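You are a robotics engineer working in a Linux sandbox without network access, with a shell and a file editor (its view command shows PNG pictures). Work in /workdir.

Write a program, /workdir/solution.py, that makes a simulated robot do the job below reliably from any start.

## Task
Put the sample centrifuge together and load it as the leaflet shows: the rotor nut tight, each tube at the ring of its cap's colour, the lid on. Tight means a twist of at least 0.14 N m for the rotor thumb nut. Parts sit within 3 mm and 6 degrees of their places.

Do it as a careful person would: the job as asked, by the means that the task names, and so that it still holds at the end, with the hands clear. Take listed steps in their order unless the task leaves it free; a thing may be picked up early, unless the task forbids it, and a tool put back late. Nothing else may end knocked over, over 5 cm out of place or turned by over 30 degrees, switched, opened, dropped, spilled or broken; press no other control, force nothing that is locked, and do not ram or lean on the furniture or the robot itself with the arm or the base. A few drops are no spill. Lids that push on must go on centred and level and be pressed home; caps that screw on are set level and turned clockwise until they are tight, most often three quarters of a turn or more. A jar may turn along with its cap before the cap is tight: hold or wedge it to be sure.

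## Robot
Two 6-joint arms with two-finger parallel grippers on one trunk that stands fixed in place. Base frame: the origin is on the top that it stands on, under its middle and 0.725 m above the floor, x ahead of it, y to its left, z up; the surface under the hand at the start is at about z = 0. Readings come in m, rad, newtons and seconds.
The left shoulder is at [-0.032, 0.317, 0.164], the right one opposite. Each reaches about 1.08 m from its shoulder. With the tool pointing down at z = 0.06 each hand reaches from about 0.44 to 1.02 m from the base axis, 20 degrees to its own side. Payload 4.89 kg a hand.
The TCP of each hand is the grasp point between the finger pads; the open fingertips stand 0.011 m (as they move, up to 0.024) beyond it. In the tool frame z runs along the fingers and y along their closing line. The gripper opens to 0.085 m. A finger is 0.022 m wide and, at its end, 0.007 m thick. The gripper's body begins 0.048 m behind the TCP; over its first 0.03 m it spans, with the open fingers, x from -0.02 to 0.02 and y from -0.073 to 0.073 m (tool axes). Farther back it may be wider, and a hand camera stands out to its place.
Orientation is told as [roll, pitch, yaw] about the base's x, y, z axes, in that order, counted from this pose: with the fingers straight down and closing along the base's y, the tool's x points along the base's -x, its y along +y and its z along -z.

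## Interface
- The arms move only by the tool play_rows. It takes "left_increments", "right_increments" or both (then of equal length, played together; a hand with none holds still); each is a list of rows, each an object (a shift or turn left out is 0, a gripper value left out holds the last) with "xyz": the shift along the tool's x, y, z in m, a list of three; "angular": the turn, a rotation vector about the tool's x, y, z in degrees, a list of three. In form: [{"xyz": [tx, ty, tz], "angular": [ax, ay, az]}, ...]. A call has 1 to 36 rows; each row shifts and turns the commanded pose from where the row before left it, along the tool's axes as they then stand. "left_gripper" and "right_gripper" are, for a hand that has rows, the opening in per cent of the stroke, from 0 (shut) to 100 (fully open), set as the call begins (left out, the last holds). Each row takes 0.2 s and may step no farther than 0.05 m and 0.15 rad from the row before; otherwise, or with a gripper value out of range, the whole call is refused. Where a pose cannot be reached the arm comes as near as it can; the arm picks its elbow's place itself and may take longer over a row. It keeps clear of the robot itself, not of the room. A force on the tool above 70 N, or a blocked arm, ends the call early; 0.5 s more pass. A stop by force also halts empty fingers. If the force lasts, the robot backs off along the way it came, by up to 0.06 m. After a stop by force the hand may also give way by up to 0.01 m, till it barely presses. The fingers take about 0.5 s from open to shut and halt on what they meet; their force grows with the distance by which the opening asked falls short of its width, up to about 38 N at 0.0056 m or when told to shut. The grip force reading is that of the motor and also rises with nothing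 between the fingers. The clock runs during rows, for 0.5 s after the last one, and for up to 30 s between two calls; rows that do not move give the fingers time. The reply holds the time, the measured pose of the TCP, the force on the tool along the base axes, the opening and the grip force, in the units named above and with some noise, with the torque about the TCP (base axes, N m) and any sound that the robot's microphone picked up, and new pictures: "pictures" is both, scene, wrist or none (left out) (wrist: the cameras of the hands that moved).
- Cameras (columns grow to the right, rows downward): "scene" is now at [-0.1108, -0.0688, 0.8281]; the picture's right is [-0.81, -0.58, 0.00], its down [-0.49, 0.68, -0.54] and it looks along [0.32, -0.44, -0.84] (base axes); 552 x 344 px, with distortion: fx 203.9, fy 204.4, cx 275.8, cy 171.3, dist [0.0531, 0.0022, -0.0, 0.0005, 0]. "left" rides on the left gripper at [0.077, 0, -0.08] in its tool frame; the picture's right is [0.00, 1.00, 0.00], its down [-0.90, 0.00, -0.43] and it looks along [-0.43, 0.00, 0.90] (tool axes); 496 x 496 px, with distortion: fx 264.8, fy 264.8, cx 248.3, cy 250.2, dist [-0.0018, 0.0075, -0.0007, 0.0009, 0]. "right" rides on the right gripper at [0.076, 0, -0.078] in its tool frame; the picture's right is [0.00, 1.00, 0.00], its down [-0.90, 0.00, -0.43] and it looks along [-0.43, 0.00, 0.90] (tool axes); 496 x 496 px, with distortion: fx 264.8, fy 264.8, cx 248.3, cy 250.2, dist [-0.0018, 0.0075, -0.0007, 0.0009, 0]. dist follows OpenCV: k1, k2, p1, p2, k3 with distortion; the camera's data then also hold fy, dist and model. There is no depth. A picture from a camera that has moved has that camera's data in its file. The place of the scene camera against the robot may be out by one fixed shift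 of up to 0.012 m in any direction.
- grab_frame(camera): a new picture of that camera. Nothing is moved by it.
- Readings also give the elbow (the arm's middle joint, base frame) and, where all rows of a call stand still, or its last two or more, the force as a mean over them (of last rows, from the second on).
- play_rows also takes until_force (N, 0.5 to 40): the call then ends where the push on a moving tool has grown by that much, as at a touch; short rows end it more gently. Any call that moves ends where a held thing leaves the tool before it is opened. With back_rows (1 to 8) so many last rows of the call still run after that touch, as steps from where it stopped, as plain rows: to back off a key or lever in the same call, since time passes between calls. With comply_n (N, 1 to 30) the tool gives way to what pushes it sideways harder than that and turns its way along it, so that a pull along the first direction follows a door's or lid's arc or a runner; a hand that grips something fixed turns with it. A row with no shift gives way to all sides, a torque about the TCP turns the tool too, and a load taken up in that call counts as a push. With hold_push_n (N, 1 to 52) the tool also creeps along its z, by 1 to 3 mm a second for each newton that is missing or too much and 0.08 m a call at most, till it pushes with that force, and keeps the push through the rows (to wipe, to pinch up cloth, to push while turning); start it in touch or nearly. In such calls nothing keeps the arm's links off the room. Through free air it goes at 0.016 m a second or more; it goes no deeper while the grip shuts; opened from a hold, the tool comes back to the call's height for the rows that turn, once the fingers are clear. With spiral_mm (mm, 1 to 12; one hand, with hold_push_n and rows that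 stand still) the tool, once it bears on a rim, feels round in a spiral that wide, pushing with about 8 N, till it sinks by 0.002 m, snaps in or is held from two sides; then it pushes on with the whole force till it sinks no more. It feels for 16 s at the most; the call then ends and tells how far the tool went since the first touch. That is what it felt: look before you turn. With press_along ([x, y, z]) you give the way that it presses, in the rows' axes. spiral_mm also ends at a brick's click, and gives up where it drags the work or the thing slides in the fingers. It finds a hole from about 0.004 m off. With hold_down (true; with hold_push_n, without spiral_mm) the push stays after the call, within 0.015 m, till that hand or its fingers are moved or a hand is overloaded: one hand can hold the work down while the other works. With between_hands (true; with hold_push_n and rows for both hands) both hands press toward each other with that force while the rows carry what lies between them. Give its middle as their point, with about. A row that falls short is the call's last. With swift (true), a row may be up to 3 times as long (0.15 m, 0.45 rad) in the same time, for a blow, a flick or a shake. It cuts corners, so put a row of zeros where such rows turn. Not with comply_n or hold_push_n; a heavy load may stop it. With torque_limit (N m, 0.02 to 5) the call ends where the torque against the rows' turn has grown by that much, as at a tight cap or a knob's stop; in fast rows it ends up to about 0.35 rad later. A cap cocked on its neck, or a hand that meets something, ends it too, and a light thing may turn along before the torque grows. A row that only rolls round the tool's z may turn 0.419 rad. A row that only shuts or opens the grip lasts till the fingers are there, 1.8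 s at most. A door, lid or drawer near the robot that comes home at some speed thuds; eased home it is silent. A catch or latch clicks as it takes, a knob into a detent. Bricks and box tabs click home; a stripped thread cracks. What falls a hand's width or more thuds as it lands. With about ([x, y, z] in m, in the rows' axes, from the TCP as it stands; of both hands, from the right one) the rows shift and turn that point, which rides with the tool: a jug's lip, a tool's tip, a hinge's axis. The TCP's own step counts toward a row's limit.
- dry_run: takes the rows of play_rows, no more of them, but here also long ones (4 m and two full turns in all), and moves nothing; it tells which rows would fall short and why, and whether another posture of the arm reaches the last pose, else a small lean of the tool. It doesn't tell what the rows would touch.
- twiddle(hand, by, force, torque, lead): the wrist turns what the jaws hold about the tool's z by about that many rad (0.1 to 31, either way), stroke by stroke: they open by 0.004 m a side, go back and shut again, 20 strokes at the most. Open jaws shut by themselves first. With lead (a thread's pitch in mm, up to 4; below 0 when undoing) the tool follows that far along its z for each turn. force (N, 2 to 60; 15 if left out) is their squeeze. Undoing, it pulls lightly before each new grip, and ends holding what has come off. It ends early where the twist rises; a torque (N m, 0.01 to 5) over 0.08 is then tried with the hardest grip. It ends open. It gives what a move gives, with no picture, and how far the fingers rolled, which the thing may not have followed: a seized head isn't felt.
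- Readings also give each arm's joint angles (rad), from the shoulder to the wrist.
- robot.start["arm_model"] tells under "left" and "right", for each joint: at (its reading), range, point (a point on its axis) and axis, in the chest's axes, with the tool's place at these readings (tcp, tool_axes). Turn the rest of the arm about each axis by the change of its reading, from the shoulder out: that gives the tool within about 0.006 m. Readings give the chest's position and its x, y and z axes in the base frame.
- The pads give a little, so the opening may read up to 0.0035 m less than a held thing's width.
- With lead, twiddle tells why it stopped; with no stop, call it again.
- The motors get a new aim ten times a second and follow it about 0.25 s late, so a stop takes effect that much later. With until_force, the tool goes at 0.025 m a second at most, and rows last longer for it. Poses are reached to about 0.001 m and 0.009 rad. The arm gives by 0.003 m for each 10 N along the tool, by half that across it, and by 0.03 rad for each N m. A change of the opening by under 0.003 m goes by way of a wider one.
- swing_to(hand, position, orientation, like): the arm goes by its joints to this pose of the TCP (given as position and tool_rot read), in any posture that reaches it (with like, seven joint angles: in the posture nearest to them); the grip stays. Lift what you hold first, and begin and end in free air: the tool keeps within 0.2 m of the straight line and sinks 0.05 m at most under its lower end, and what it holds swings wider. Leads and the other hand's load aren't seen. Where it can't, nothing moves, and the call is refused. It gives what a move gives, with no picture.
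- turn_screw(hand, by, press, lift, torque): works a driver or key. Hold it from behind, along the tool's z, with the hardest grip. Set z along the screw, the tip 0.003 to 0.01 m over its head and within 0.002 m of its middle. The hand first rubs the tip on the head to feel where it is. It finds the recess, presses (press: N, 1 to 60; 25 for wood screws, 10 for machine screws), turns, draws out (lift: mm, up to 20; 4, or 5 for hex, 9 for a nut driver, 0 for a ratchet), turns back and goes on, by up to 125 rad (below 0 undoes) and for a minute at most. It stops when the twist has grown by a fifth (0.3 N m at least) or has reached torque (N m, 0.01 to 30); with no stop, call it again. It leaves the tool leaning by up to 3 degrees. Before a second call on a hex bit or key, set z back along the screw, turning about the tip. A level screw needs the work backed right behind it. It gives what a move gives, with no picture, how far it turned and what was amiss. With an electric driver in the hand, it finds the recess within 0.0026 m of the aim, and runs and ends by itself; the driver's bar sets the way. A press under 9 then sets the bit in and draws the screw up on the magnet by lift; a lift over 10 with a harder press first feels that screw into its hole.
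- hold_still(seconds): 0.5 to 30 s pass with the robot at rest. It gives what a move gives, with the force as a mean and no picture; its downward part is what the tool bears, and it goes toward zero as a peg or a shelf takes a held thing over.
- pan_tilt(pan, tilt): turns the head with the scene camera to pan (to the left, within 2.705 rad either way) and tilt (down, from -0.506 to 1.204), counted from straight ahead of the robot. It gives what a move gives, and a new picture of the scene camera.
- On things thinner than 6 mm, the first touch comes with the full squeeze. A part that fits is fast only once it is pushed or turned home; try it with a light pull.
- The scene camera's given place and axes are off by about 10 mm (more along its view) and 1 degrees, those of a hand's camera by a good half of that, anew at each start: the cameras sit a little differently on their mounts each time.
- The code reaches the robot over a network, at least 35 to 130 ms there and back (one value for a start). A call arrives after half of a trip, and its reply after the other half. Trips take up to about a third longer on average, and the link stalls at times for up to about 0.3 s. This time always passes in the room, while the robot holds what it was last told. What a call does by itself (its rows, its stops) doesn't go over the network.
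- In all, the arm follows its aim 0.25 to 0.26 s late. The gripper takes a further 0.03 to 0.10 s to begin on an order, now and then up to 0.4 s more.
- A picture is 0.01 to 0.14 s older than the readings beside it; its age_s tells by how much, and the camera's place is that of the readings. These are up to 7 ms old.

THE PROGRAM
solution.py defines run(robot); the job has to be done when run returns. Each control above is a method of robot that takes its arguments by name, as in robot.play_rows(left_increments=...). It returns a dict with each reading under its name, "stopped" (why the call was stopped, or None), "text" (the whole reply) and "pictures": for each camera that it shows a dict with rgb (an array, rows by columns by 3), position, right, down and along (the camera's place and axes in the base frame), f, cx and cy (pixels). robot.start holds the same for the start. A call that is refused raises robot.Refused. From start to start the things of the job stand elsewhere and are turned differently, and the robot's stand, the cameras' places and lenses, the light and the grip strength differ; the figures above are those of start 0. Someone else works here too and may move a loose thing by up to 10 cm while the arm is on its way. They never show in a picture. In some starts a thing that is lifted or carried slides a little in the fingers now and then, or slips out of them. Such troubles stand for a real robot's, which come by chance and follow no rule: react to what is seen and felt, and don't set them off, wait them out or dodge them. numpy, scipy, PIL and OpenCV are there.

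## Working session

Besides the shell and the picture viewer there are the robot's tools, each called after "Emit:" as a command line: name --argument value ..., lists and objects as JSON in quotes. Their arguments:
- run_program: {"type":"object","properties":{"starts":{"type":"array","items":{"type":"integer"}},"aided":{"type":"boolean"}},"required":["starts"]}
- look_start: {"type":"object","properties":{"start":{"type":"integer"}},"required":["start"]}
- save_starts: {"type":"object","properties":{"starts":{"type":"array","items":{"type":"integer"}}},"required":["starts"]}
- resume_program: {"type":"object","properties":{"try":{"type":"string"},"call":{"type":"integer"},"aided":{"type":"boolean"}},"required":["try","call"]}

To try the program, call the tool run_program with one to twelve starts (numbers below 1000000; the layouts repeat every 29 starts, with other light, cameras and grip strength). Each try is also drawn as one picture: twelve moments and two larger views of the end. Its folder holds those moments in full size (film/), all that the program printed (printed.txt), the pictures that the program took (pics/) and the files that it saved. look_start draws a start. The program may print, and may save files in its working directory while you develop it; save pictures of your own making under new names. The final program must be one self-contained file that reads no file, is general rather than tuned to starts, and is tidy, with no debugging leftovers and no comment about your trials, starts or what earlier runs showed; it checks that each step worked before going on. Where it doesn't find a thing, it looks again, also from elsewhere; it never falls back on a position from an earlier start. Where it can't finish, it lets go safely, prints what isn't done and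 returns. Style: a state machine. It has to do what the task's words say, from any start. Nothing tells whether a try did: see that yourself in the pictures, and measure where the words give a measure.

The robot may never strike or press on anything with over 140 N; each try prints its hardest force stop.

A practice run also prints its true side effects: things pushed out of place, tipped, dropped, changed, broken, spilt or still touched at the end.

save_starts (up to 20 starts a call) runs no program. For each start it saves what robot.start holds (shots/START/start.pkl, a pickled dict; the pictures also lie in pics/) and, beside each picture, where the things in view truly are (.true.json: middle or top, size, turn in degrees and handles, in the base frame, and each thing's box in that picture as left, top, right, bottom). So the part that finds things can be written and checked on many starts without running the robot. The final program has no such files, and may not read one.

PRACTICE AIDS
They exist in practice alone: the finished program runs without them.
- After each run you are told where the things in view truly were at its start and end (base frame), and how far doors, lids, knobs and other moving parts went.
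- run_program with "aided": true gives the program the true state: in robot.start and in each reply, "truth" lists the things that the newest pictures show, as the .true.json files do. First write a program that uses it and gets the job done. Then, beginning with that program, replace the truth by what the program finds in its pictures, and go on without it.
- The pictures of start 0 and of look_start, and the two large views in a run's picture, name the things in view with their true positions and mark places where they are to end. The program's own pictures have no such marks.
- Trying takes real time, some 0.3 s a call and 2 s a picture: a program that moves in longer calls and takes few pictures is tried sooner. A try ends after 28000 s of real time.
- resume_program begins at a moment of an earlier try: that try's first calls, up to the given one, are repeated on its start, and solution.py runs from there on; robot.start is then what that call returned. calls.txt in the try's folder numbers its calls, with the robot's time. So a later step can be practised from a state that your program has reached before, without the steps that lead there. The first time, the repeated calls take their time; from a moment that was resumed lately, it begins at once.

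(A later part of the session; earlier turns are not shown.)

View /workdir/m2.png

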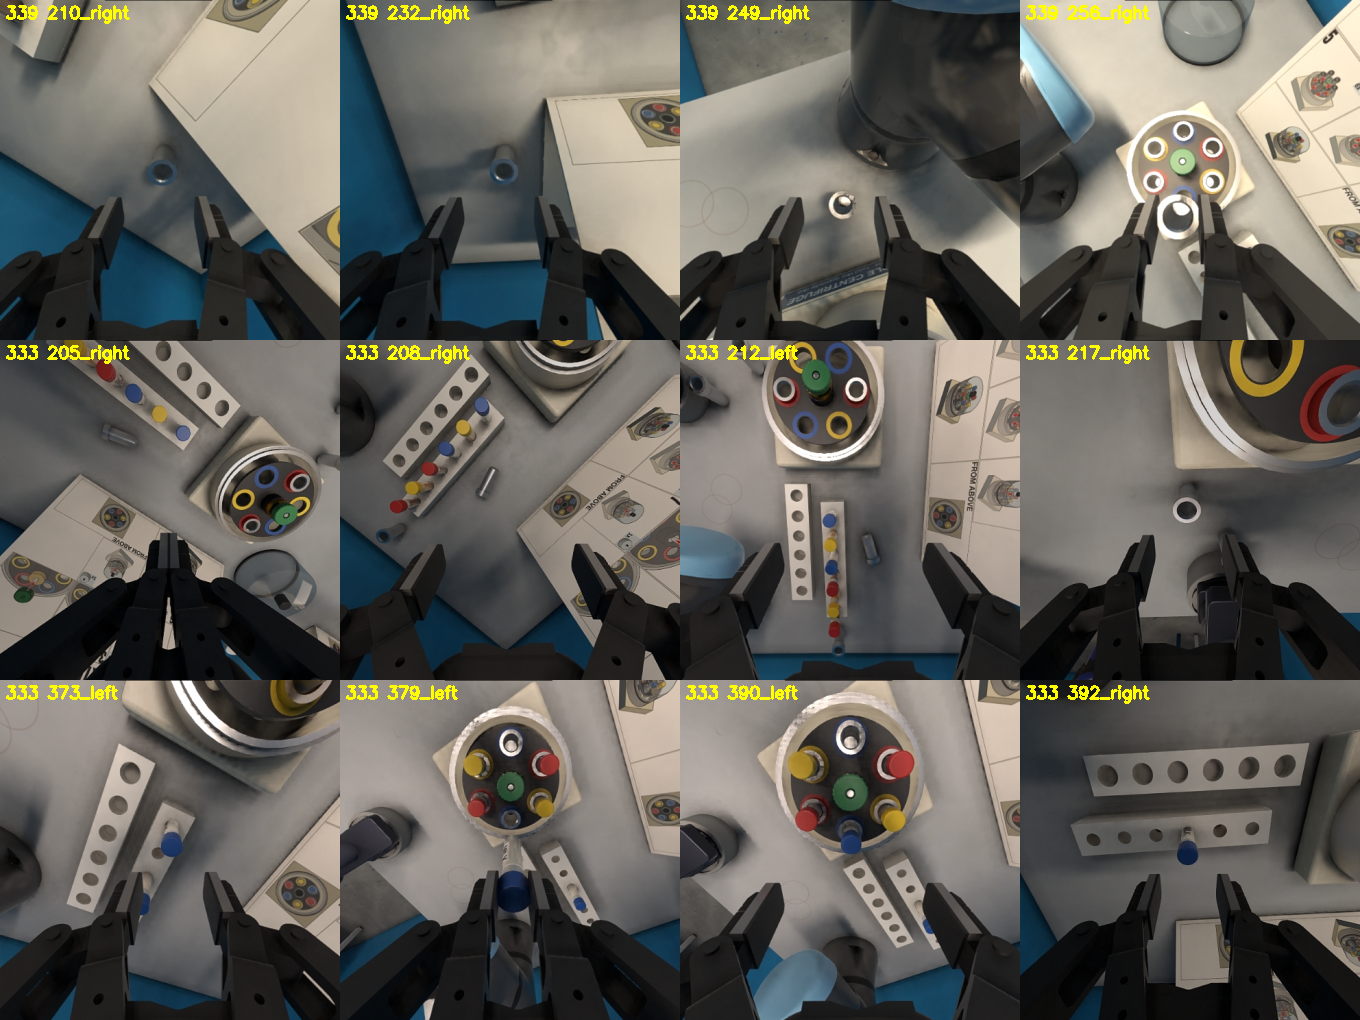

